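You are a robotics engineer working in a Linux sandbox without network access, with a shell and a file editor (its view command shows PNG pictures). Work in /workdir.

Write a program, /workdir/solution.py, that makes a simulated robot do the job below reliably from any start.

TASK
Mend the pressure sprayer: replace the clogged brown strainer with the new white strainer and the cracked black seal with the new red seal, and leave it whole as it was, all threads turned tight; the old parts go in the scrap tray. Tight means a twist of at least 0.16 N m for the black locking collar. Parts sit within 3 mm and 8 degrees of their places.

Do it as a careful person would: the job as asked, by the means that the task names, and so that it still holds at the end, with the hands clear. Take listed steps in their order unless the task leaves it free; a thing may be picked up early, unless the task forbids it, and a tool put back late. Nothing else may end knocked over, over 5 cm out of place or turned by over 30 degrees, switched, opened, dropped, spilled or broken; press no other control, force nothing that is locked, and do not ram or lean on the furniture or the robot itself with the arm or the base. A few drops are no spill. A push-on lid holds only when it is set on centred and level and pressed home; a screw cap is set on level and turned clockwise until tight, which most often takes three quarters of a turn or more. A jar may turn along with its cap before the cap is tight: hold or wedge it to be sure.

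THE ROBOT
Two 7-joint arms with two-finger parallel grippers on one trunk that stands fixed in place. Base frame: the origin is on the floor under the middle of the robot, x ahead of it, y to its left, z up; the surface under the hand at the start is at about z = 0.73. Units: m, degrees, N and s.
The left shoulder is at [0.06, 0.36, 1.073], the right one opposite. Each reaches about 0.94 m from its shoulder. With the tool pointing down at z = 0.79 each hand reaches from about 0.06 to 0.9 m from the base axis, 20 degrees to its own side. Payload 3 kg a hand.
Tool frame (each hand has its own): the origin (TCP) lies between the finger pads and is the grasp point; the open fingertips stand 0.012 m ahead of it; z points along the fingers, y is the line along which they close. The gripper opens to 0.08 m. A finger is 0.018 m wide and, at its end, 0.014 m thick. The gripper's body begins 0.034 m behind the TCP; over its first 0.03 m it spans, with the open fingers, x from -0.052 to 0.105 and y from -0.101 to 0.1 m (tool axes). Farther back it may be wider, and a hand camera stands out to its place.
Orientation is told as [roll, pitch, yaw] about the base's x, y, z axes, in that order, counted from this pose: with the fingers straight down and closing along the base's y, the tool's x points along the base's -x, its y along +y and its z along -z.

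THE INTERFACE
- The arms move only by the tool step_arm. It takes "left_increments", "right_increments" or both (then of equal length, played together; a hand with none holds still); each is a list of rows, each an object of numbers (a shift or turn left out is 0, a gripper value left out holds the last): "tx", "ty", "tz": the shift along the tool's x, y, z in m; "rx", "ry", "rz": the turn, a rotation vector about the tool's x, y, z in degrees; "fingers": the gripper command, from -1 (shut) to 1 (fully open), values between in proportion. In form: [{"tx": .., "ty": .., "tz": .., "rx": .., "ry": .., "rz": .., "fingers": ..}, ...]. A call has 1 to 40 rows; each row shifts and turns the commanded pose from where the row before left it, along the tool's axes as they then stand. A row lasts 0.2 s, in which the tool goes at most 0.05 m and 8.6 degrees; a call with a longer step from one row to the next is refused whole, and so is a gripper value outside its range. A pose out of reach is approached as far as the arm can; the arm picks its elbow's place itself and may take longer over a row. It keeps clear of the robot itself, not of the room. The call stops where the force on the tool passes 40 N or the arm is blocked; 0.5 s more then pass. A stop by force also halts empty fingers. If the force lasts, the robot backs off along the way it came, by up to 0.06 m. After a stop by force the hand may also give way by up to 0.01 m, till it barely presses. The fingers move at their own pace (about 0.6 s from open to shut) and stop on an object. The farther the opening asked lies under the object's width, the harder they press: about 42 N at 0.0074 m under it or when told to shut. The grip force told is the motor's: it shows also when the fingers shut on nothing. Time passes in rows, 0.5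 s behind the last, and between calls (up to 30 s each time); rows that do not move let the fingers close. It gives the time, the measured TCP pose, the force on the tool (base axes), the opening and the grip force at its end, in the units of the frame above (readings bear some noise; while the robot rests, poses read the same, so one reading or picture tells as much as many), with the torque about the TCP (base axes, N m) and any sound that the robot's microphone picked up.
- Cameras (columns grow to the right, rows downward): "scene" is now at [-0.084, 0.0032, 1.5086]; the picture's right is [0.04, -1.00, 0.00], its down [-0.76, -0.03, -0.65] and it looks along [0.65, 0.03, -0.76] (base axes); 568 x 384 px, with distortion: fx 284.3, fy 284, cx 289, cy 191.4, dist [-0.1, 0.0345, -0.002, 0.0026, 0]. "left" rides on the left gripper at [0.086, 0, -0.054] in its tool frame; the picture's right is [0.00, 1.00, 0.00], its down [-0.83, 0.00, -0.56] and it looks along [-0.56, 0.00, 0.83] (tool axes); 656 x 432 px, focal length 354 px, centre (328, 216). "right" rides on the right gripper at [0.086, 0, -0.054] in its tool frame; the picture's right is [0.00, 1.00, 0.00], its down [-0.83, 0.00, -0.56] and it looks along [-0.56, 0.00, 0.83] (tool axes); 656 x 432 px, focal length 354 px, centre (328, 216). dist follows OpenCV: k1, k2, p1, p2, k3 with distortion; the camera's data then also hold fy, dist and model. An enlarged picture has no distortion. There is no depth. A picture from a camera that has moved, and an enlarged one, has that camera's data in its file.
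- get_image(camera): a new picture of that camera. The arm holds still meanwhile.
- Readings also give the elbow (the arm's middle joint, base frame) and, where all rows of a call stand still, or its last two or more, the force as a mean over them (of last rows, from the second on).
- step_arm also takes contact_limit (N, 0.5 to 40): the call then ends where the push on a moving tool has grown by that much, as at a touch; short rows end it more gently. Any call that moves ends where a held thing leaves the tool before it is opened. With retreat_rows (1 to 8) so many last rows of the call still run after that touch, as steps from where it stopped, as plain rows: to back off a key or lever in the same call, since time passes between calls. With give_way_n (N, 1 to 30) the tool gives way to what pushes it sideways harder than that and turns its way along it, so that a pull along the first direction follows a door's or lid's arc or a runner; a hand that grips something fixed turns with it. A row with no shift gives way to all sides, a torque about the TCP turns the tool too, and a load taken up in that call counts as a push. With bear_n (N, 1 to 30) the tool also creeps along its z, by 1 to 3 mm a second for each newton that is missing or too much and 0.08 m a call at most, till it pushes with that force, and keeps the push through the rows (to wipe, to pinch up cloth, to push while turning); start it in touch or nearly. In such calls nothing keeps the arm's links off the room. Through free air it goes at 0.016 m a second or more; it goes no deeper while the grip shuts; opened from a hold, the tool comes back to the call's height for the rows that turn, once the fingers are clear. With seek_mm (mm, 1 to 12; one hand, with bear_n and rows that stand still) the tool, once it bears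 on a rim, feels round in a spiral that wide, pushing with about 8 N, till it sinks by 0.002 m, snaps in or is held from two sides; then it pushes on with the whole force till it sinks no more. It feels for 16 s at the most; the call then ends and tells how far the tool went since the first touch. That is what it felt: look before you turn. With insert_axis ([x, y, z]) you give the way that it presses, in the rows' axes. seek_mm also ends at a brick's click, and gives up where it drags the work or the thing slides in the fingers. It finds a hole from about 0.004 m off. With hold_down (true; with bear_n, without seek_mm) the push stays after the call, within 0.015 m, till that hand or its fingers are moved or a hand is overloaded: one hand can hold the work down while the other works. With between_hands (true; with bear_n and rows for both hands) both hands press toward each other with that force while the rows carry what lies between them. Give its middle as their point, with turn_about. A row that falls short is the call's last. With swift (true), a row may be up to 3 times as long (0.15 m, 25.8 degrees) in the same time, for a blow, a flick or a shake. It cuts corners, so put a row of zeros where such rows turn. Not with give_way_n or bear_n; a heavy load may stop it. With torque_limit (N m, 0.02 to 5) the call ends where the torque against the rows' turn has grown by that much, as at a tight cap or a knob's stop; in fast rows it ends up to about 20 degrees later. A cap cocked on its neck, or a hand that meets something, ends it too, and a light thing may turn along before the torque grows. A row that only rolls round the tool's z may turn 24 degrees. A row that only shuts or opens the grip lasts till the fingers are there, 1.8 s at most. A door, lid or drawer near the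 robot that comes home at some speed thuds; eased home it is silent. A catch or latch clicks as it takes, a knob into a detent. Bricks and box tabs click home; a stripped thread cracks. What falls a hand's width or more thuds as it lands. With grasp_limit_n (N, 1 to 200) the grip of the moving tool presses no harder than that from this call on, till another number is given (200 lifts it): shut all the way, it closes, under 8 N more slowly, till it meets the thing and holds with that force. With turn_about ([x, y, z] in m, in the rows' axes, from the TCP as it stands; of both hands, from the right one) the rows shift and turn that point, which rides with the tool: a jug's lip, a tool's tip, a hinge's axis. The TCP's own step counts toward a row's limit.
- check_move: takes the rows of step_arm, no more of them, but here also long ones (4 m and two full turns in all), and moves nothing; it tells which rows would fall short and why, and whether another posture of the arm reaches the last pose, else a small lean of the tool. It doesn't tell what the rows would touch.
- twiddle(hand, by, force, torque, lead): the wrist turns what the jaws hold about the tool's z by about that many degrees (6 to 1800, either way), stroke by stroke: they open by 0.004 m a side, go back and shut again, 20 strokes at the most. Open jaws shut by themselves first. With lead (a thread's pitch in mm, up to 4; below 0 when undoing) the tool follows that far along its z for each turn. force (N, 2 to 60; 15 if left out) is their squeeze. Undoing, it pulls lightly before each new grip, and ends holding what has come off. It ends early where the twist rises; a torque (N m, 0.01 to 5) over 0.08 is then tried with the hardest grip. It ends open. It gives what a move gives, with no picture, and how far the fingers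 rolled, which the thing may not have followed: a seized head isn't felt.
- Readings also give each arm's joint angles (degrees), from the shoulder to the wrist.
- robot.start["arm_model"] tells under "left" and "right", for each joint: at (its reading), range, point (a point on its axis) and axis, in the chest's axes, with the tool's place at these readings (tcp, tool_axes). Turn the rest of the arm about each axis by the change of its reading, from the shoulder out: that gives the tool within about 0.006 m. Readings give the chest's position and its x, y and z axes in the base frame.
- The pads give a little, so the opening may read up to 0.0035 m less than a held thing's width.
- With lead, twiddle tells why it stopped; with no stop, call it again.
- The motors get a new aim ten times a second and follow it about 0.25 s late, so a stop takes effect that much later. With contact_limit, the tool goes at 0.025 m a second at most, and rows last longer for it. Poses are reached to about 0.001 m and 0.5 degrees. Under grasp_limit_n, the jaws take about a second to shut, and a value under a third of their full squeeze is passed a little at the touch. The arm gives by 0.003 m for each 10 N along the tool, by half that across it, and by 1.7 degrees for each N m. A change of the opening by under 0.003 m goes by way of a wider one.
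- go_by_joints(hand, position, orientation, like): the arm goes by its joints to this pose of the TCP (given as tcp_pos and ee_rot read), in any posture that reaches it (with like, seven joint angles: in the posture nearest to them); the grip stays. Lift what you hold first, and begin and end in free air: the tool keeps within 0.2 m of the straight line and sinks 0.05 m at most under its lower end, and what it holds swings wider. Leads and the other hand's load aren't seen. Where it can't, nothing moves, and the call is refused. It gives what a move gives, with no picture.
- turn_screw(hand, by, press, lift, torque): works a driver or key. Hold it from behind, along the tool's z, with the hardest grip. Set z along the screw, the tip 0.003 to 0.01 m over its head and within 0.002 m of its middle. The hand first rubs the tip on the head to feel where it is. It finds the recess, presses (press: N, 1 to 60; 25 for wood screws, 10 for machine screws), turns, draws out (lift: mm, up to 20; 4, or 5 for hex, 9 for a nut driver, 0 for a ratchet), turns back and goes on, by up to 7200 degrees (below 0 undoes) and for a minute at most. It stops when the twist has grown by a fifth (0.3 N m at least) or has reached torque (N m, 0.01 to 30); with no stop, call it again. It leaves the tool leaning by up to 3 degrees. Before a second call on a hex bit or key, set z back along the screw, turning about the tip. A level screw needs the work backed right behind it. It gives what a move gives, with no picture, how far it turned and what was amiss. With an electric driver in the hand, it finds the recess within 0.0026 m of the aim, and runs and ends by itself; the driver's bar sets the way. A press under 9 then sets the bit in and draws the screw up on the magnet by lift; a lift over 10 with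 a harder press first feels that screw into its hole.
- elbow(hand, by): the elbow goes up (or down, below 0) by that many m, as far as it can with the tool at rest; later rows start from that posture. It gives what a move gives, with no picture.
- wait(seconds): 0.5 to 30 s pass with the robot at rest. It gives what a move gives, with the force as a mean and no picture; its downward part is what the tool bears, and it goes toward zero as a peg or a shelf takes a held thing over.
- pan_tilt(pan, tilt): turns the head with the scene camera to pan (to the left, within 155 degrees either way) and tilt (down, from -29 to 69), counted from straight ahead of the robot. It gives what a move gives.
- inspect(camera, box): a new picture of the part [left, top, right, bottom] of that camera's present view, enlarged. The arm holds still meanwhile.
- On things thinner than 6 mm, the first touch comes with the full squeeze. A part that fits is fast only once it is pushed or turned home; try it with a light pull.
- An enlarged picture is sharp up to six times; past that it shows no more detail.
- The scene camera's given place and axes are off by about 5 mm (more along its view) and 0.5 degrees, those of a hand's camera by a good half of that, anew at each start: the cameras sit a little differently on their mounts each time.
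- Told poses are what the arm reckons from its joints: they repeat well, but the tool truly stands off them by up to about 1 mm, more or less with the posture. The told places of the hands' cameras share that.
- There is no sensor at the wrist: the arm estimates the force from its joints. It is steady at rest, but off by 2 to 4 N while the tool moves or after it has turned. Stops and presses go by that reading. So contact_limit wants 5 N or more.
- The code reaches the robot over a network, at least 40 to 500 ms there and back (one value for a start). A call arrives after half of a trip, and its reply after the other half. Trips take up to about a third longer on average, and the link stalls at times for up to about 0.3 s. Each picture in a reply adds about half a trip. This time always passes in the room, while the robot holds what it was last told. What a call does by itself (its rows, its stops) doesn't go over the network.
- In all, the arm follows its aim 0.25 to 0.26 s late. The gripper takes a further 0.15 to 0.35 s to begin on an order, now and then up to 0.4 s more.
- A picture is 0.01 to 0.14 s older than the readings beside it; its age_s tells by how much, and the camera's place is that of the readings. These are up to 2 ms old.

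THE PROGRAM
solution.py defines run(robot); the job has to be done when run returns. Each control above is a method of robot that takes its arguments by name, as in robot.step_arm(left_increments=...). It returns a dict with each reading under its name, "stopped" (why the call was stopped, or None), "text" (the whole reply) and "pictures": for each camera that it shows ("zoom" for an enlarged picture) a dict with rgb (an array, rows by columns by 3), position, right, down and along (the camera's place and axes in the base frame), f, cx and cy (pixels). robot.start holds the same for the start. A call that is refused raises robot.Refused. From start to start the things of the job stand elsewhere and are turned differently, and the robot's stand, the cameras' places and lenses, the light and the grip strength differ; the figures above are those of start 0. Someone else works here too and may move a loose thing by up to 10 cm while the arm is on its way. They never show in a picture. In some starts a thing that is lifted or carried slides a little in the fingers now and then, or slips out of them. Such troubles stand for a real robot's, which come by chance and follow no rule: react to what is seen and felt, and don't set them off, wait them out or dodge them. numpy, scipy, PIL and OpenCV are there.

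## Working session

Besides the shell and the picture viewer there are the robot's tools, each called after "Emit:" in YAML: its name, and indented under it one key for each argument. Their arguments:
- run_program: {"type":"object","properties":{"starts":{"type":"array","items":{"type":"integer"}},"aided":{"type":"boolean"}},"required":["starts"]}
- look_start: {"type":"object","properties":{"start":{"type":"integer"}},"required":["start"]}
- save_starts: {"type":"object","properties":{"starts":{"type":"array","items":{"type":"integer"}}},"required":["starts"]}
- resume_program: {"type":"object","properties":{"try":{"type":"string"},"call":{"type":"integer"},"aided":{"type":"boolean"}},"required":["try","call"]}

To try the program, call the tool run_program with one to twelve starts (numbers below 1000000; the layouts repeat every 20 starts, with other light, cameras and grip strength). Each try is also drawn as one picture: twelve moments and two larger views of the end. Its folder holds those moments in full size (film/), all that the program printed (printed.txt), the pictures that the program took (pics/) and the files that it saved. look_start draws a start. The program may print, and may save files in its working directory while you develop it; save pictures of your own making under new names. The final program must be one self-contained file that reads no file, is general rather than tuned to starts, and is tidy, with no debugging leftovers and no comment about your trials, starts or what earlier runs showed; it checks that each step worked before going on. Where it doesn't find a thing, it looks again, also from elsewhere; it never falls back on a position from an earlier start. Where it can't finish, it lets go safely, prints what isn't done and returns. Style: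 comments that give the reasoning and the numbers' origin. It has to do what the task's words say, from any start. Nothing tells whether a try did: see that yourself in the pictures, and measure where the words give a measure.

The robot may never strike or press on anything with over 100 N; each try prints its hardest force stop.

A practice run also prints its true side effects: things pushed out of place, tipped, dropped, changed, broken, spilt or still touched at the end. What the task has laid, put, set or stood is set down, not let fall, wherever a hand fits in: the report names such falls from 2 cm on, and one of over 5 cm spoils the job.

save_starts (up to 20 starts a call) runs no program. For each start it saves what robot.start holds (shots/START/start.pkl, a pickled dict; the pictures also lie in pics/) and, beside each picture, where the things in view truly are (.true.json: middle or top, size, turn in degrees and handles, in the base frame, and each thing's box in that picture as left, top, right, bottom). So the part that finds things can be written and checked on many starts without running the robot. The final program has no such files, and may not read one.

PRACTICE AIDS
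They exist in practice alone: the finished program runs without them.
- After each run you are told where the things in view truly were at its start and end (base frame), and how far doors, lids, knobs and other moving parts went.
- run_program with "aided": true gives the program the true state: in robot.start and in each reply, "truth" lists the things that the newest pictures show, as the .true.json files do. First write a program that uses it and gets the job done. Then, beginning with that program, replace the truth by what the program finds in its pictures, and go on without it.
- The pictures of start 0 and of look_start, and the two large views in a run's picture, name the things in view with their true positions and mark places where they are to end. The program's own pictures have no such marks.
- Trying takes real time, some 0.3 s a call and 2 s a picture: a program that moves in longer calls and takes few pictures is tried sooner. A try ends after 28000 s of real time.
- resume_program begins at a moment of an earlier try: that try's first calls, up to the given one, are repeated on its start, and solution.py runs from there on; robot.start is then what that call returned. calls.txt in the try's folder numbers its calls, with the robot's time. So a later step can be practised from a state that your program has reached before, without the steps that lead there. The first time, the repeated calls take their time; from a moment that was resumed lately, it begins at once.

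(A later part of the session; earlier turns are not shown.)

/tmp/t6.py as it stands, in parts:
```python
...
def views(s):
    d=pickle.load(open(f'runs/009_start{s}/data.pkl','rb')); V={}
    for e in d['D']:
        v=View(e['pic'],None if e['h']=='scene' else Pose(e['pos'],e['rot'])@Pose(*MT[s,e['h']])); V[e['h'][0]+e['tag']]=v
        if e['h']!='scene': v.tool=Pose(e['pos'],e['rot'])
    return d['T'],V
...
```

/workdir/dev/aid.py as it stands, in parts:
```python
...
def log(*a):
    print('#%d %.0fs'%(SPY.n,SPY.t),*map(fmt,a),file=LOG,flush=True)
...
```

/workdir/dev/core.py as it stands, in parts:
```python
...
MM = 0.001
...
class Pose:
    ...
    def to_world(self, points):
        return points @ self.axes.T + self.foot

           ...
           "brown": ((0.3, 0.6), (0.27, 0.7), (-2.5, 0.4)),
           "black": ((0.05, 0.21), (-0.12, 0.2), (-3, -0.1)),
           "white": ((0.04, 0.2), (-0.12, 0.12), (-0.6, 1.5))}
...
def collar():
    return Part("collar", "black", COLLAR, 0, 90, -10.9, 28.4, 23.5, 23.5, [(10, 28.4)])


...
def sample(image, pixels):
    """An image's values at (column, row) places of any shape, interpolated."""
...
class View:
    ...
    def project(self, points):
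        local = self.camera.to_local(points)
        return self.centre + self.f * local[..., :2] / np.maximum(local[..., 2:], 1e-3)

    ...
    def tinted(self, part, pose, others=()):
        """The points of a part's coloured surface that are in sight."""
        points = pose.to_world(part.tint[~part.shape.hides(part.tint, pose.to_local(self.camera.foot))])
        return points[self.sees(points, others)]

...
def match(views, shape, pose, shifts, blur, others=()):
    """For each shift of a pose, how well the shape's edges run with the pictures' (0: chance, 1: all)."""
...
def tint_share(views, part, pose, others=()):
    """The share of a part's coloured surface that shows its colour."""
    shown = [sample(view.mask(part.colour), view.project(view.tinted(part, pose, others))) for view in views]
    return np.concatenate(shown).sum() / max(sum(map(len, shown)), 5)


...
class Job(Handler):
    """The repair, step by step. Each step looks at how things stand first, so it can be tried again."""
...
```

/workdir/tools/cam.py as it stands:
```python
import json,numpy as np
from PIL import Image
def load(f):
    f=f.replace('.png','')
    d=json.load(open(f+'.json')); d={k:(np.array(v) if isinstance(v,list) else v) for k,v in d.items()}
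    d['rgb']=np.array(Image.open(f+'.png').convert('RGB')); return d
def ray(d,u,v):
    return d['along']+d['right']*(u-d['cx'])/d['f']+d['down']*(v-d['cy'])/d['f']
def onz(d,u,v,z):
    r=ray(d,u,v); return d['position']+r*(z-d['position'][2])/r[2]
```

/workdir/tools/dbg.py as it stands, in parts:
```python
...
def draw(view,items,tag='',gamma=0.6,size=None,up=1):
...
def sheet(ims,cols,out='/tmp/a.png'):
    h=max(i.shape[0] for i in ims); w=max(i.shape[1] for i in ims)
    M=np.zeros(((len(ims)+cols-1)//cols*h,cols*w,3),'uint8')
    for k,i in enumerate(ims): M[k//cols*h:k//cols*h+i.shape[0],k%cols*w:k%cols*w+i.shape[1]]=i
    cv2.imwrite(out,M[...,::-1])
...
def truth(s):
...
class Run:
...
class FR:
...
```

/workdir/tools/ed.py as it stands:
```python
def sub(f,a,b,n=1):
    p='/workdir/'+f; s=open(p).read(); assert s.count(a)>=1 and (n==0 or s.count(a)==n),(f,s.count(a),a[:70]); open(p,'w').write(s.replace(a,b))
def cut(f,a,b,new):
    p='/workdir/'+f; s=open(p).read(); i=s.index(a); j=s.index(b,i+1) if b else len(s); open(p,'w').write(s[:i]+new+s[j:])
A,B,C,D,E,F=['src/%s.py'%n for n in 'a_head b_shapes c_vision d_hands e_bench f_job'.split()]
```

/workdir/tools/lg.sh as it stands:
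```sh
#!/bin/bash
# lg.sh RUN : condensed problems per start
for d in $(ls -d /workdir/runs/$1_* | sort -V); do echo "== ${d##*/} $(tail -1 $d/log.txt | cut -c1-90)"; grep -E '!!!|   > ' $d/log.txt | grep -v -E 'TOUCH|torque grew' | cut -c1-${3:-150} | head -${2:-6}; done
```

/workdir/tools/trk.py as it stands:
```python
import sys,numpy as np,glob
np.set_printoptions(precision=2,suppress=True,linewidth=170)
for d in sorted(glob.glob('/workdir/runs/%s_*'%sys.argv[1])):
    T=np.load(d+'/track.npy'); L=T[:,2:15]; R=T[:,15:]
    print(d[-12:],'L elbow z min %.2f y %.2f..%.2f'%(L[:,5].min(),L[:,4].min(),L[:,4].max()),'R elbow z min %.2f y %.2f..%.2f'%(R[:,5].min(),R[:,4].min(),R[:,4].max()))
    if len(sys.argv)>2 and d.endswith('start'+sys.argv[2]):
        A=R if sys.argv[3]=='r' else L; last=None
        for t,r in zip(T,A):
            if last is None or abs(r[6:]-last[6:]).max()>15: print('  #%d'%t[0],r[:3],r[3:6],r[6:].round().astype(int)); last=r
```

Emit:
run_program:
  starts: [7,11,15,26]
  aided: true

```text
start 7: the program ran to its end; ended at 880 s after 641 calls; force stops 0; side effects: none; picture: runs/016_start7/film.png
truly, at the start (base frame, m): new white strainer middle [0.708, -0.218, 0.751], turned -145.0 degrees; new red seal middle [0.604, -0.132, 0.744], turned 47.0 degrees; yellow-handled air pump middle [0.555, 0.14, 0.917], turned -90.0 degrees; black locking collar middle [0.555, 0.14, 0.922], turned -90.0 degrees; scrap tray top [0.483, -0.065, 0.742], turned -90.0 degrees; white spray button middle [0.662, -0.255, 0.839], slid to -0.0 (shut 0.0, open 0.005); white spray head middle [0.662, -0.255, 0.807], turned 69.0 degrees; pressure sprayer tank middle [0.555, 0.147, 0.826], turned -90.0 degrees; pink spray button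 middle [0.734, -0.286, 0.837], slid to -0.0 (shut 0.0, open 0.005); pink spray head middle [0.734, -0.286, 0.805], turned -144.0 degrees; white-topped spray bottle middle [0.662, -0.255, 0.777], turned 69.0 degrees; scrap tray middle [0.483, -0.065, 0.753], turned -90.0 degrees; dip tube of the white head middle [0.662, -0.251, 0.756], turned to -0.1 degrees (shut -32.0, open 32.0); purple spray button middle [0.789, -0.273, 0.837], slid to -0.0 (shut 0.0, open 0.005); purple spray head middle [0.789, -0.273, 0.805], turned -30.0 degrees; pink-topped spray bottle middle [0.734, -0.286, 0.776], turned -144.0 degrees
truly, at the end (base frame, m): new white strainer middle [0.554, 0.14, 0.881], turned 5.0 degrees; new red seal middle [0.554, 0.14, 0.926], turned 98.0 degrees; yellow-handled air pump middle [0.554, 0.14, 0.917], turned -5.0 degrees; black locking collar middle [0.524, 0.339, 0.756], turned -37.0 degrees; clogged brown strainer middle [0.465, -0.016, 0.784], turned -150.0 degrees; cracked black seal middle [0.484, -0.064, 0.748], turned -90.0 degrees; scrap tray top [0.483, -0.065, 0.742], turned -90.0 degrees
truly, parts that move: white spray button slides from 0 (shut) to 5 (open) mm: -0 at the start, -0 to -0 on the way, -0 at the end; pink spray button slides from 0 (shut) to 5 (open) mm: -0 at the start, -0 to -0 on the way, -0 at the end; dip tube of the white head turns from -32 (shut) to 32 (open) degrees: -0.1 at the start, -0.1 to -0.1 on the way, -0.1 at the end; purple spray button slides from 0 (shut) to 5 (open) mm: -0 at the start, -0 to -0 on the way, -0 at the end; blue spray button slides from 0 (shut) to 5 (open) mm: -0 at the start, -0 to -0 on the way, -0 at the end; green spray button slides from 0 (shut) to 5 (open) mm: -0 at the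 start, -0 to -0 on the way, -0 at the end; dip tube of the green head turns from -32 (shut) to 32 (open) degrees: -0.1 at the start, -0.1 to -0.1 on the way, -0.1 at the end; dip tube of the pink head turns from -32 (shut) to 32 (open) degrees: -0 at the start, -0 to -0 on the way, -0 at the end
Setback: the collar slipped out of the fingers.
Setback: no hand can get at the new strainer.
Setback: the collar is no longer where it was.
Setback: the collar is no longer where it was.
Setback: the collar is no longer where it was.
Setback: the collar is no longer where it was.
Setback: the collar is no longer where it was.
Setback: the left arm finds no way (it found no way there; nothing moved).
Setback: the left arm finds no way (it found no way there; nothing moved).
Setback: the left arm finds no way (it found no way there; nothing moved).
Stopped: 8 tries went wrong. Not done: put back the collar, tighten the collar.

start 11: the program ran to its end; ended at 1294 s after 816 calls; force stops 0; side effects: none; picture: runs/016_start11/film.png
truly, at the start (base frame, m): new white strainer middle [0.536, 0.019, 0.78], turned -8.0 degrees; new red seal middle [0.502, 0.146, 0.744], turned 136.0 degrees; yellow-handled air pump middle [0.405, 0.14, 0.917], turned -90.0 degrees; black locking collar middle [0.405, 0.14, 0.922], turned -90.0 degrees; scrap tray top [0.333, -0.065, 0.742], turned -90.0 degrees; flip lid of the solution bottle middle [0.744, -0.289, 0.893], turned to -0.0 degrees (shut 0.0, open 150.0); teal cap middle [0.744, -0.289, 0.883], turned 160.0 degrees; purple spray button middle [0.639, -0.273, 0.837], slid to -0.0 (shut 0.0, open 0.005); pink spray button middle [0.582, -0.282, 0.837], slid to -0.0 (shut 0.0, open 0.005); purple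 spray head middle [0.639, -0.273, 0.805], turned -30.0 degrees; pink spray head middle [0.582, -0.282, 0.805], turned -140.0 degrees; white spray head middle [0.512, -0.255, 0.807], turned 70.0 degrees; solution bottle middle [0.744, -0.289, 0.808], turned 160.0 degrees; purple-topped spray bottle middle [0.639, -0.273, 0.776], turned -30.0 degrees; pink-topped spray bottle middle [0.582, -0.282, 0.776], turned -140.0 degrees; dip tube of the purple head middle [0.635, -0.274, 0.756], turned to -0.1 degrees (shut -32.0, open 32.0)
truly, at the end (base frame, m): new white strainer middle [0.406, 0.14, 0.881], turned 36.0 degrees; new red seal middle [0.406, 0.14, 0.926], turned -43.0 degrees; yellow-handled air pump middle [0.405, 0.14, 0.917], turned -16.0 degrees; black locking collar middle [0.376, 0.34, 0.756], turned 165.0 degrees; clogged brown strainer middle [0.335, -0.016, 0.784], turned -134.0 degrees; cracked black seal middle [0.334, -0.075, 0.748], turned 151.0 degrees; scrap tray top [0.333, -0.065, 0.742], turned -90.0 degrees; white spray button middle [0.512, -0.255, 0.839], slid to -0.0 (shut 0.0, open 0.005); white spray head middle [0.512, -0.255, 0.807], turned 70.0 degrees; blue spray button middle [0.52, 0.55, 0.837], slid to -0.0 (shut 0.0, open 0.005); pink spray button middle [0.582, -0.282, 0.837], slid to -0.0 (shut 0.0, open 0.005); pressure sprayer tank middle [0.405, 0.147, 0.826], turned -89.0 degrees; blue spray head middle [0.52, 0.55, 0.805], turned 0.0 degrees; pink spray head middle [0.582, -0.282, 0.805], turned -140.0 degrees
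truly, parts that move: flip lid of the solution bottle turns from 0 (shut) to 150 (open) degrees: -0 at the start, -0 to -0 on the way, -0 at the end; purple spray button slides from 0 (shut) to 5 (open) mm: -0 at the start, -0 to -0 on the way, -0 at the end; pink spray button slides from 0 (shut) to 5 (open) mm: -0 at the start, -0 to -0 on the way, -0 at the end; dip tube of the purple head turns from -32 (shut) to 32 (open) degrees: -0.1 at the start, -0.1 to -0.1 on the way, -0.1 at the end; blue spray button slides from 0 (shut) to 5 (open) mm: -0 at the start, -0 to -0 on the way, -0 at the end; white spray button slides from 0 (shut) to 5 (open) mm: -0 at the start, -0 to -0 on the way, -0 at the end; green spray button slides from 0 (shut) to 5 (open) mm: -0 at the start, -0 to -0 on the way, -0 at the end; dip tube of the white head turns from -32 (shut) to 32 (open) degrees: -0.1 at the start, -0.1 to -0.1 on the way, -0.1 at the end
Setback: no hand can get at the new seal.
Setback: no hand can get at the new seal.
Setback: no hand can get at the new seal.
Setback: no hand can get at the new seal.
Setback: no hand can get at the new seal.
Setback: no hand can get at the collar.
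Setback: the collar is no longer where it was.
Setback: no hand can get at the collar.
Setback: no hand can get at the collar.
Setback: no hand can get at the collar.
Setback: no hand can get at the collar.
Setback: no hand can get at the collar.
Setback: no hand can get at the collar.
Stopped: 8 tries went wrong. Not done: put back the collar, tighten the collar.

start 15: the program ran to its end; ended at 738 s after 532 calls; force stops 0; side effects: none; picture: runs/016_start15/film.png
truly, at the start (base frame, m): new white strainer middle [0.644, -0.266, 0.751], turned 5.0 degrees; new red seal middle [0.736, 0.023, 0.744], turned 157.0 degrees; yellow-handled air pump middle [0.605, 0.09, 0.917], turned -90.0 degrees; black locking collar middle [0.605, 0.09, 0.922], turned -90.0 degrees; scrap tray top [0.533, -0.115, 0.742], turned -90.0 degrees; pressure sprayer tank middle [0.605, 0.097, 0.826], turned -90.0 degrees; white spray button middle [0.713, -0.305, 0.839], slid to -0.0 (shut 0.0, open 0.005); scrap tray middle [0.533, -0.115, 0.753], turned -90.0 degrees; white spray head middle [0.713, -0.305, 0.807], turned 70.0 degrees; sprayer repair board middle [0.595, 0.09, 0.756], turned -90.0 degrees; white-topped spray bottle middle [0.713, -0.305, 0.777], turned 70.0 degrees; pink spray button middle [0.782, -0.331, 0.837], slid to -0.0 (shut 0.0, open 0.005); dip tube of the white head middle [0.712, -0.301, 0.756], turned to -0.1 degrees (shut -32.0, open 32.0); pink spray head middle [0.782, -0.331, 0.805], turned -140.0 degrees
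truly, at the end (base frame, m): new white strainer middle [0.605, 0.09, 0.881], turned -46.0 degrees; yellow-handled air pump middle [0.604, 0.09, 0.917], turned -18.0 degrees; black locking collar middle [0.605, 0.09, 0.922], turned 43.0 degrees; clogged brown strainer middle [0.511, -0.066, 0.784], turned -148.0 degrees; cracked black seal middle [0.534, -0.115, 0.748], turned -88.0 degrees; scrap tray top [0.533, -0.115, 0.742], turned -90.0 degrees
truly, parts that move: white spray button slides from 0 (shut) to 5 (open) mm: -0 at the start, -0 to -0 on the way, -0 at the end; pink spray button slides from 0 (shut) to 5 (open) mm: -0 at the start, -0 to -0 on the way, -0 at the end; dip tube of the white head turns from -32 (shut) to 32 (open) degrees: -0.1 at the start, -0.1 to -0.1 on the way, -0.1 at the end; blue spray button slides from 0 (shut) to 5 (open) mm: -0 at the start, -0 to -0 on the way, -0 at the end; green spray button slides from 0 (shut) to 5 (open) mm: -0 at the start, -0 to -0 on the way, -0 at the end; purple spray button slides from 0 (shut) to 5 (open) mm: -0 at the start, -0 to -0 on the way, -0 at the end; flip lid of the solution bottle turns from 0 (shut) to 150 (open) degrees: -0 at the start, -0 to -0 on the way, -0 at the end; dip tube of the purple head turns from -32 (shut) to 32 (open) degrees: -0.1 at the start, -0.1 to -0.1 on the way, -0.1 at the end
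Setback: the fingers did not close on the new seal.
Setback: the new seal slipped out of the fingers.
The sprayer is mended and the old parts are in the scrap tray.

start 26: the program ran to its end; ended at 656 s after 437 calls; force stops 0; side effects: none; picture: runs/016_start26/film.png
truly, at the start (base frame, m): new white strainer middle [0.742, -0.137, 0.78], turned -13.0 degrees; new red seal middle [0.643, -0.169, 0.744], turned -141.0 degrees; yellow-handled air pump middle [0.605, 0.14, 0.917], turned -90.0 degrees; black locking collar middle [0.605, 0.14, 0.922], turned -90.0 degrees; scrap tray top [0.533, -0.065, 0.742], turned -90.0 degrees; pressure sprayer tank middle [0.605, 0.147, 0.826], turned -90.0 degrees; white spray button middle [0.713, -0.255, 0.839], slid to -0.0 (shut 0.0, open 0.005); white spray head middle [0.713, -0.255, 0.807], turned 70.0 degrees; scrap tray middle [0.533, -0.065, 0.753], turned -90.0 degrees; sprayer repair board middle [0.595, 0.14, 0.756], turned -90.0 degrees; pink spray button middle [0.782, -0.281, 0.837], slid to -0.0 (shut 0.0, open 0.005); white-topped spray bottle middle [0.713, -0.255, 0.777], turned 70.0 degrees; pink spray head middle [0.782, -0.281, 0.805], turned -140.0 degrees; dip tube of the white head middle [0.712, -0.251, 0.756], turned to -0.1 degrees (shut -32.0, open 32.0)
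truly, at the end (base frame, m): new white strainer middle [0.606, 0.14, 0.881], turned 7.0 degrees; new red seal middle [0.606, 0.14, 0.926], turned -97.0 degrees; yellow-handled air pump middle [0.606, 0.14, 0.917], turned -22.0 degrees; black locking collar middle [0.605, 0.14, 0.922], turned 10.0 degrees; clogged brown strainer middle [0.532, -0.016, 0.784], turned -148.0 degrees; cracked black seal middle [0.531, -0.066, 0.748], turned -88.0 degrees; scrap tray top [0.533, -0.065, 0.742], turned -90.0 degrees
truly, parts that move: white spray button slides from 0 (shut) to 5 (open) mm: -0 at the start, -0 to -0 on the way, -0 at the end; pink spray button slides from 0 (shut) to 5 (open) mm: -0 at the start, -0 to -0 on the way, -0 at the end; dip tube of the white head turns from -32 (shut) to 32 (open) degrees: -0.1 at the start, -0.1 to -0.1 on the way, -0.1 at the end; blue spray button slides from 0 (shut) to 5 (open) mm: -0 at the start, -0 to -0 on the way, -0 at the end; green spray button slides from 0 (shut) to 5 (open) mm: -0 at the start, -0 to -0 on the way, -0 at the end; dip tube of the green head turns from -32 (shut) to 32 (open) degrees: -0.1 at the start, -0.1 to -0.1 on the way, -0.1 at the end; purple spray button slides from 0 (shut) to 5 (open) mm: -0 at the start, -0 to -0 on the way, -0 at the end; flip lid of the solution bottle turns from 0 (shut) to 150 (open) degrees: -0 at the start, -0 to -0 on the way, -0 at the end
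Setback: the pump slipped out of the fingers.
The sprayer is mended and the old parts are in the scrap tray.
```

```bash
cd /workdir; tools/lg.sh 016; python3 tools/trk.py 016
```

```text
== 016_start7 #641 880s end cpu 90.37 []
#93 130s      > step_arm stopped in row 6 (left hand): the held thing left the tool
#93 130s !!! Mishap the collar slipped out of the fingers
#264 368s !!! Mishap no hand can get at the new strainer
#436 606s !!! Mishap the collar is no longer where it was
#482 673s !!! Mishap the collar is no longer where it was
#518 720s !!! Mishap the collar is no longer where it was
== 016_start11 #816 1294s end cpu 119.64 []
#258 388s !!! Mishap no hand can get at the new seal
#288 430s !!! Mishap no hand can get at the new seal
#318 476s !!! Mishap no hand can get at the new seal
#348 523s !!! Mishap no hand can get at the new seal
#378 570s !!! Mishap no hand can get at the new seal
#513 795s !!! Mishap no hand can get at the collar
== 016_start15 #532 738s end cpu 34.02 []
#275 378s      > step_arm the right forearm leant on something, up to 18 N
#276 379s      > step_arm the right forearm leant on something, up to 16 N
#276 379s !!! Mishap the fingers did not close on the new seal
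#277 381s      > step_arm the right forearm leant on something, up to 15 N
#323 450s      > step_arm heard: thud | stopped in row 10 (left hand): the held thing left the tool
#323 450s !!! Mishap the new seal slipped out of the fingers
== 016_start26 #437 656s end cpu 25.05 []
#292 425s      > step_arm stopped in row 9 (left hand): the held thing left the tool
#292 425s !!! Mishap the pump slipped out of the fingers
/016_start11 L elbow z min 1.24 y 0.16..0.54 R elbow z min 1.24 y -0.37..-0.23
/016_start15 L elbow z min 1.11 y 0.17..0.39 R elbow z min 1.10 y -0.36..-0.20
/016_start26 L elbow z min 1.25 y 0.19..0.38 R elbow z min 1.23 y -0.36..-0.18
s/016_start7 L elbow z min 1.14 y 0.19..0.57 R elbow z min 1.24 y -0.43..-0.19
```

```bash
cd /workdir && sed -n '/unscrew/,/take_out_pump/p' runs/016_start7/log.txt | tail -9 | cut -c1-140; sed -n '/take_out_pump/,/scrap old seal/p' runs/016_start7/log.txt | cut -c1-140;  echo; sed -n '/install collar/,$p' runs/016_start7/log.txt | grep -E 'rec|choose' | head -9 | cut -c1-140; echo;  sed -n '/install collar/,$p' runs/016_start11/log.txt | grep -E 'rec|choose' | head -6 | cut -c1-140; echo; sed -n '/install new seal/,/install pump/p' runs/016_start11/log.txt | grep -E 'rec|choose.*cost|shut|feel' | cut -c1-140; echo; sed -n '/install new seal/,/install pump/p' runs/016_start15/log.txt | grep -E 'rec|choose.*cost|shut|feel|!!' | cut -c1-140
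```

```text
#130 176s    fit r15 collar_rise COLLAR 0.94 [-0.1 -0.1 -0.4] tilt 0.13
#132 178s    shut left True 56.50
#133 181s    turn_collar 84.14 turned 82.33 M -0.99 F [-1.1 -3.0 -2.3]
#137 185s put_down left
#137 185s    choose r16 left cost 0.00 clear 31.79 [0.1 0.2 -44.9] [-32.3 200.5 34.2]
#140 191s    grip r17 collar 0.86 [-0.7 -0.0 35.3] was [-1.1 0.1 34.2] lean [0.3 0.1] err [0.5 0.5 0.9] ttilt 0
#143 196s      > step_arm stopped in row 3 (left hand): TOUCH
#143 196s    feel 32.00 left 2.14 off [0.5 0.2 0.0] F [0.6 -0.7 0.8]
#145 198s take_out_pump
#145 198s take_out_pump
#150 203s    rec r18 see_on_tank pump OK 0.87 tint 0.86 [0.0 -0.4 -60.3] tilt 0.13 err [0.6 -0.5 0.5] ttilt 0
#150 203s lift_off left pump
#153 207s    feel 30.00 left 0.28 off [0.1 -0.1 0.3] F [-0.6 -1.0 -0.8]
#154 209s    shut left True 30.40
#157 212s    grip r19 pump 0.92 [-0.2 -0.2 113.7] was [-0.3 -0.3 114.4] lean [0.3 0.1] err [0.7 0.3 1.1] ttilt 0
#157 212s    fit r20 lift_off SEAL 0.70 [-0.7 -0.5 5.7] tilt 0.46
#157 212s lower_into left
#160 217s    grip r21 pump 0.89 [-0.2 -0.2 113.6] was [-0.2 -0.2 113.7] lean [0.3 0.1] err [0.9 -0.3 1.5] ttilt 0
#160 217s    fit r22 lower_into STAND 0.70 [75.3 175.0 -176.0] tilt 0.00
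#163 219s    grip r23 pump 0.90 [-0.2 -0.1 113.6] was [-0.2 -0.2 113.6] lean [0.3 0.1] err [1.1 -0.2 1.8] ttilt 0
#163 219s    fit r24 lower_into STAND 0.71 [75.4 174.9 -176.1] tilt 0.00
#166 224s    feel 48.95 left 1.56 off [-0.5 0.3 1.6] F [0.2 -1.1 1.9]
#167 225s scrap old seal

#406 558s    rec r74 find collar NO 0.92 tint 0.28 [-28.7 199.9 -178.2] tilt 0.55 err [2.8 0.5 -0.9] ttilt 0
#411 566s    rec r75 find collar NO 0.28 tint 0.25 [112.1 -414.6 -158.6] tilt 89.48 err [144.7 -595.2 0.3] ttilt 0
#416 576s    rec r76 find collar NO 0.45 tint 0.06 [217.4 474.2 -158.4] tilt 85.07 err [258.2 258.9 1.9] ttilt 0
#416 576s    rec r77 find collar NO 0.23 tint 0.51 [99.0 452.3 -153.0] tilt 92.01 err [145.8 264.0 5.1] ttilt 0
#416 576s    rec r78 find collar NO 0.28 tint 0.33 [133.7 409.7 -152.3] tilt 95.62 err [167.7 228.9 4.7] ttilt 0
#416 576s    rec r79 find collar NO 0.18 tint 0.47 [90.2 482.8 -157.4] tilt 89.90 err [140.4 285.3 1.4] ttilt 0
#422 586s    rec r80 find collar NO 0.32 tint 0.32 [174.4 151.4 -151.6] tilt 96.10 err [187.6 -47.9 5.2] ttilt 0
#422 586s    rec r81 find collar OK 0.68 tint 0.42 [137.7 152.6 -156.9] tilt 83.60 err [187.8 -46.4 4.0] ttilt 0
#431 595s    choose r82 left NONE

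#469 704s    rec r94 find collar NO 0.99 tint 0.26 [-20.8 203.2 -183.1] tilt 11.66 err [5.6 1.7 -7.4] ttilt 0
#474 713s    rec r95 find collar NO 0.26 tint 0.11 [99.6 -400.9 -161.3] tilt 73.87 err [140.7 -587.0 1.4] ttilt 0
#474 713s    rec r96 find collar NO 0.25 tint 0.68 [332.6 -413.8 -160.1] tilt 71.99 err [355.3 -630.0 3.2] ttilt 0
#474 713s    rec r97 find collar NO 0.28 tint 0.84 [60.9 -325.6 -155.1] tilt 99.47 err [98.8 -542.1 -0.7] ttilt 0
#474 713s    rec r98 find collar NO 0.31 tint 0.38 [114.5 -374.4 -154.0] tilt 88.45 err [137.9 -557.0 3.9] ttilt 0
#479 722s    rec r99 find collar NO 0.42 tint 0.44 [232.6 442.3 -150.7] tilt 94.90 err [252.0 257.6 5.2] ttilt 0

#249 377s    rec r51 find new seal OK 0.87 tint 0.97 [97.6 5.9 -178.5] tilt 0.71 err [1.5 -0.1 -3.1] ttilt 0
#261 392s    rec r56 find new seal OK 0.77 tint 1.00 [97.2 2.5 -180.5] tilt 13.13 err [1.1 -2.2 -5.2] ttilt 0
#291 435s    rec r61 find new seal OK 0.86 tint 0.96 [97.5 2.6 -183.6] tilt 13.04 err [1.8 -2.1 -8.3] ttilt 0
#321 481s    rec r66 find new seal OK 0.85 tint 0.96 [97.5 3.1 -183.2] tilt 12.06 err [1.7 -1.6 -7.9] ttilt 0
#351 528s    rec r71 find new seal OK 0.93 tint 0.99 [98.0 5.6 -178.4] tilt 0.74 err [1.8 -0.4 -2.9] ttilt 0
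#381 575s    rec r76 find new seal OK 0.90 tint 0.98 [98.3 6.0 -178.3] tilt 0.63 err [2.1 0.1 -2.8] ttilt 0
#408 617s    choose r77 left cost 9.88 clear 2.05 [10.2 17.1 -212.6] [99.2 5.7 17.0]
#413 625s    rec r78 pick_up new seal OK 0.97 tint 1.00 [97.1 5.7 -176.2] tilt 0.44 err [0.9 -0.3 -0.7] ttilt 0
#415 629s    feel 40.00 left -0.05 off [1.0 0.0 -0.0] F [-0.1 1.2 1.7]
#416 630s    shut left True 44.50
#427 647s    feel 8.55 left 1.29 off [1.0 -0.2 1.3] F [-0.8 -0.9 1.6]
#431 651s    rec r84 see_on_tank new seal OK 0.94 tint 0.98 [0.2 0.5 6.3] tilt 0.35 err [1.1 0.5 -0.3] ttilt 0

#258 352s    rec r49 find new seal OK 0.81 tint 0.99 [130.8 -67.8 -176.6] tilt 1.14 err [-0.1 -0.4 -1.0] ttilt 0
#267 363s    choose r51 right cost 1.52 clear 13.91 [-1.1 0.4 22.9] [130.9 -67.5 14.8]
#273 375s    rec r52 pick_up new seal OK 0.98 tint 1.00 [130.4 -67.5 -175.4] tilt 0.78 err [-0.4 -0.2 0.3] ttilt 0
#275 378s    feel 40.00 left 5.24 off [3.5 -0.3 5.2] F [0.0 1.3 -1.0]
#276 379s !!! Mishap the fingers did not close on the new seal
#281 389s    rec r54 find new seal OK 0.88 tint 0.96 [132.3 -65.2 -180.3] tilt 11.92 err [0.8 1.0 -4.8] ttilt 0
#308 424s    choose r55 left cost 10.07 clear 8.63 [5.4 2.5 28.0] [131.1 -67.6 17.8]
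#313 435s    rec r56 pick_up new seal OK 0.97 tint 1.00 [130.3 -67.1 -175.3] tilt 0.77 err [-0.5 0.1 0.4] ttilt 0
#313 435s    choose r58 left cost 3.58 clear 5.27 [-5.5 9.3 33.1] [131.0 -66.8 16.1]
#319 442s    rec r59 pick_up new seal OK 0.96 tint 1.00 [130.5 -67.4 -175.1] tilt 0.76 err [-0.3 -0.2 0.6] ttilt 0
#321 445s    feel 40.00 left -0.78 off [-0.4 -0.3 -0.8] F [-0.9 0.3 -1.8]
#322 447s    shut left True 44.60
#323 450s !!! Mishap the new seal slipped out of the fingers
#328 455s    rec r61 see_on_tank new seal NO 0.49 tint 0.00 [-4.7 1.9 2.4] tilt 2.12 err [-135.8 69.2 178.1] ttilt 0
#338 468s    rec r62 find new seal OK 0.73 tint 0.96 [132.4 -67.0 -180.0] tilt 4.80 err [1.0 0.1 -4.4] ttilt 0
#365 503s    choose r63 left cost 6.47 clear 14.28 [-0.9 5.1 10.5] [131.7 -67.1 14.8]
#370 514s    rec r64 pick_up new seal OK 0.97 tint 1.00 [130.8 -67.0 -175.4] tilt 0.74 err [-0.0 0.3 0.3] ttilt 0
#370 514s    choose r66 left cost 3.54 clear 13.32 [-4.1 9.6 27.2] [131.6 -66.8 15.8]
#376 522s    rec r67 pick_up new seal OK 0.96 tint 1.00 [130.9 -66.9 -175.4] tilt 0.80 err [0.1 0.3 0.3] ttilt 0
#378 525s    feel 40.00 left 0.13 off [0.0 0.8 0.1] F [-0.4 0.4 -0.7]
#379 526s    shut left True 45.10
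#388 537s    feel 8.96 left 2.93 off [0.8 -0.4 2.9] F [-0.4 0.2 4.5]
#392 541s    rec r73 see_on_tank new seal OK 0.95 tint 1.00 [0.0 0.7 6.3] tilt 0.51 err [0.1 -0.1 -0.0] ttilt 0
```

```bash
cd /workdir && sed -n '/unscrew/,/take_out_pump/p' runs/016_start7/log.txt | tail -22 | head -16 | cut -c1-140; sed -n '/install new strainer/,/install new seal/p' runs/016_start7/log.txt | grep -E 'rec|choose.*cost|shut|feel|grip|hand_over' | cut -c1-140; sed -n '/#292/,+12p' runs/016_start26/log.txt | cut -c1-140 | head -8
cat > /tmp/t13.py <<'E'
from dbg import *
R=Run(16,7); Q=Run(16,11); P=collar(); ims=[]
for r in (R[74],Q[94],R[81]):
    v=r.views[0]; ims.append(draw(v,[(r.shape,r.pose,r.others)],size=(420,277)))
    W=v.tinted(P,r.pose,r.others); c=sample(v.smooth,v.project(W)); l=np.log((c+4)/(v.green+4)); f=np.c_[l[:,0]-l[:,1],l[:,1]-l[:,2],l.mean(1)]
    print(v.green,np.percentile(f,[10,30,50,70,90],axis=0).T.round(2).tolist())
sheet(ims,3)
E
./py /tmp/t13.py
```

```text
#74 95s    shut left True 56.30
#75 99s    turn_collar 270.00 turned 270.23 M -0.09 F [-1.1 3.6 5.3]
#79 105s    fit r12 collar_rise COLLAR 0.86 [0.1 0.4 -4.4] tilt 0.17
#81 108s    shut left True 56.30
#82 112s    turn_collar 270.00 turned 269.95 M -0.26 F [-1.9 2.8 3.0]
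#86 118s    fit r13 collar_rise COLLAR 0.88 [0.0 0.1 -1.4] tilt 0.09
#88 121s    shut left True 56.30
#89 124s    turn_collar 176.11 turned 176.10 M -0.04 F [-1.2 -2.4 -1.1]
#93 130s      > step_arm stopped in row 6 (left hand): the held thing left the tool
#93 130s !!! Mishap the collar slipped out of the fingers
#93 130s take_off_collar
#96 132s    rec r14 see_on_tank collar OK 0.94 tint 0.88 [0.4 0.1 -1.0] tilt 0.24 err [1.0 -0.1 0.4] ttilt 0
#126 170s unscrew left
#130 176s    fit r15 collar_rise COLLAR 0.94 [-0.1 -0.1 -0.4] tilt 0.13
#132 178s    shut left True 56.50
#133 181s    turn_collar 84.14 turned 82.33 M -0.99 F [-1.1 -3.0 -2.3]
#255 360s    rec r41 find new strainer OK 0.64 tint 1.00 [126.4 -323.5 -163.9] tilt 86.73 err [-0.9 0.1 2.3] ttilt 87
#267 373s    rec r46 find new strainer OK 0.69 tint 1.00 [127.0 -324.1 -164.2] tilt 86.63 err [-0.4 -0.6 2.1] ttilt 87
#294 403s    choose r47 right cost 16.42 clear 4.64 [-10.5 -25.5 123.8] [134.5 -335.7 19.0]
#299 411s    rec r48 pick_up new strainer OK 0.95 tint 1.00 [127.2 -323.8 -164.1] tilt 86.70 err [-0.0 -0.2 2.1] ttilt 87
#301 415s    feel 40.00 left 0.40 off [-0.2 -0.1 0.4] F [-1.6 -0.1 -1.3]
#302 416s    shut right True 36.30
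#302 416s hand_over right
#310 434s    rec r50 hand_over new strainer OK 0.87 tint 0.83 [-60.3 -176.0 181.7] tilt 89.73 err [-0.1 0.6 -0.3] ttilt 90
#312 437s    feel 30.00 left 0.71 off [-0.3 0.7 -0.1] F [0.7 1.1 0.6]
#313 439s    shut left True 44.90
#321 453s    grip r51 new strainer 0.87 [-0.6 -0.1 84.2] was [-0.9 0.1 84.1] lean [0.2 0.1] err [-0.0 -0.3 1.4] ttilt 0
#324 455s    grip r53 new strainer 0.88 [-0.6 0.0 84.2] was [-0.6 -0.1 84.2] lean [0.3 -0.0] err [0.2 -0.1 1.3] ttilt 0
#327 461s    feel 79.09 left 4.05 off [-0.1 0.1 0.0] F [0.4 1.3 0.4]
#331 464s    rec r55 see_on_tank new strainer OK 0.84 tint 0.73 [0.4 -1.5 -74.8] tilt 0.98 err [1.2 -1.0 1.5] ttilt 0
#292 425s      > step_arm stopped in row 9 (left hand): the held thing left the tool
#292 425s !!! Mishap the pump slipped out of the fingers
#292 425s install pump
#297 431s    rec r61 see_on_tank pump NO 0.21 tint 0.00 [10.5 -10.0 -66.4] tilt 11.01 err [-74.7 -177.9 108.4] ttilt 0
#297 431s pick_up pump
#297 431s find pump
#304 440s    rec r62 find pump OK 0.89 tint 0.88 [77.4 174.8 -180.0] tilt 0.17 err [0.6 -1.6 -4.0] ttilt 0
#331 477s    choose r63 left cost 0.02 clear 23.33 [-0.0 -0.2 -81.8] [77.1 174.8 110.0]
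[84.16 91.77 72.41] [[0.02, 0.05, 0.08, 0.11, 0.12], [-0.07, -0.07, -0.02, 0.01, 0.04], [-1.09, -0.86, -0.55, -0.07, -0.02]]
[96.39 99.57 77.64] [[0.1, 0.11, 0.12, 0.12, 0.13], [-0.07, -0.07, -0.06, -0.06, -0.05], [-0.28, -0.08, -0.05, -0.02, 0.0]]
[84.16 91.77 72.41] [[0.18, 0.2, 0.21, 0.22, 0.24], [-0.02, 0.01, 0.02, 0.03, 0.05], [-0.6, -0.49, -0.43, -0.37, -0.28]]
```

View /tmp/a.png

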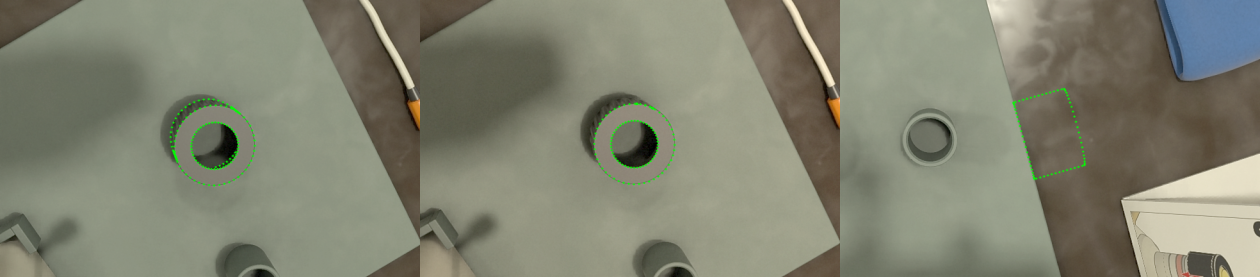

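```bash
cd /workdir
./py - <<'EOF'
from ed import *
sub(B,'"black": ((0.05, 0.21), (-0.12, 0.2), (-3, -0.1))','"black": ((0.03, 0.2), (-0.15, 0.2), (-3, 0.4))')
EOF
cat > /tmp/t14.py <<'E'
from dbg import *
NAMES={'old strainer':'brown strainer','new strainer':'white strainer','old seal':'black seal','new seal':'red seal','pump':'air pump','collar':'collar'}
J=Job(FR(0)); P={p.name:p for p in J.bench.parts}; A={}
for d in [d for n in sys.argv[1:] for d in glob.glob(f'runs/{n}_*')]:
    R=Run(int(d[5:8]),int(d.split('start')[1]))
    for k,x in enumerate(R.R):
        if x['who']!='recognise': continue
        r=R[k]; p=P[r.part]; T=[t for n,t in r.truth.items() if NAMES[r.part] in n]
        good=bool(T) and np.linalg.norm(r.pose.to_world(p.shape.middle)-T[0]['centre'])<.014
        far=np.linalg.norm(r.views[0].camera.foot-r.pose.foot)>.27
        m=match(r.views,p.shape,r.pose,np.zeros((1,3)),.6*MM,r.others)[0]
        A.setdefault((bool(good),r.part if good else '',bool(far),len(r.views)),[]).append((r.share,m,tint_share(r.views,p,r.pose,r.others)))
for k in sorted(A):
    a=np.array(A[k]); print(k,len(a),*(('min',a.min(0),'med',np.median(a,0)) if k[0] else ('top',a[np.argsort(-a[:,1]*(a[:,2]>.3))[:5]].round(2).tolist())))
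E
./py /tmp/t14.py 014 016
```

```text
(False, '', False, 1) 8 top [[0.39, 0.17, 0.4], [0.22, 0.17, 0.88], [0.21, 0.13, 0.0], [0.49, 0.41, 0.0], [0.17, 0.15, 0.01]]
(False, '', True, 1) 94 top [[1.0, 0.7, 1.0], [0.73, 0.59, 0.65], [0.71, 0.56, 0.77], [0.46, 0.55, 0.82], [0.43, 0.52, 0.61]]
(True, 'collar', False, 1) 24 min [0.86 0.53 0.82] med [0.91 0.61 0.91]
(True, 'collar', True, 1) 11 min [0.36 0.27 0.7 ] med [0.98 0.64 1.  ]
(True, 'new seal', False, 1) 16 min [0.92 0.66 0.95] med [0.95 0.71 1.  ]
(True, 'new seal', True, 1) 13 min [0.71 0.74 0.96] med [0.85 0.77 0.98]
(True, 'new strainer', False, 1) 17 min [0.53 0.53 0.71] med [0.86 0.63 0.8 ]
(True, 'new strainer', True, 1) 12 min [0.64 0.61 0.77] med [0.79 0.65 1.  ]
(True, 'old seal', False, 1) 8 min [0.83 0.54 0.82] med [0.87 0.58 0.86]
(True, 'old seal', True, 1) 7 min [0.83 0.65 0.98] med [0.88 0.67 1.  ]
(True, 'old strainer', False, 1) 7 min [0.81 0.62 0.82] med [0.85 0.67 0.92]
(True, 'old strainer', True, 1) 7 min [0.88 0.72 0.84] med [0.93 0.74 0.86]
(True, 'pump', False, 1) 21 min [0.78 0.61 0.83] med [0.86 0.65 0.87]
(True, 'pump', True, 1) 7 min [0.84 0.64 0.49] med [0.89 0.75 0.88]
```

```bash
cd /workdir && sed -i 's/^        A.setdefault/        if not good and m>.45 or good and m<.5: print(d[5:],k,good,round(r.share,2),round(m,2),r.pose.foot,round(angle(r.pose.up,UP))); I.append(draw(r.views[0],[(r.shape,r.pose,r.others)],"%d %.2f"%(k,m),size=(300,198)))\n&/; s/; A={}/; A={}; I=[]/' /tmp/t14.py; echo 'if I: sheet(I[:12],4)' >> /tmp/t14.py; ./py /tmp/t14.py 016 | grep start
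```

```text
016_start11 103 False 0.35 0.51 [0.55 0.06 0.76] 97
016_start11 123 False 0.54 0.52 [0.3  0.49 0.77] 97
016_start11 124 False 0.43 0.52 [0.36 0.49 0.76] 86
016_start11 126 False 0.38 0.5 [0.36 0.49 0.76] 87
016_start11 127 False 0.4 0.53 [0.54 0.23 0.76] 85
016_start11 128 False 0.7 0.5 [0.54 0.29 0.76] 85
016_start11 136 True 0.46 0.44 [0.37 0.34 0.78] 173
016_start11 137 True 0.36 0.27 [0.39 0.35 0.76] 71
016_start11 142 False 0.51 0.53 [0.31 0.49 0.77] 97
016_start11 144 False 0.4 0.49 [0.36 0.49 0.76] 86
016_start11 172 False 0.71 0.56 [ 0.74 -0.2   0.76] 83
016_start11 185 False 0.46 0.55 [ 0.74 -0.17  0.76] 97
016_start7 80 False 0.32 0.5 [0.73 0.29 0.76] 96
016_start7 99 False 0.73 0.59 [0.43 0.49 0.76] 90
016_start7 102 False 0.78 0.57 [0.44 0.49 0.76] 92
016_start7 107 False 0.57 0.46 [0.35 0.27 0.76] 85
016_start7 108 False 0.66 0.49 [0.39 0.28 0.77] 103
016_start7 113 False 1.0 0.7 [0.14 0.26 0.76] 101
016_start7 114 False 0.36 0.48 [0.13 0.24 0.76] 93
```

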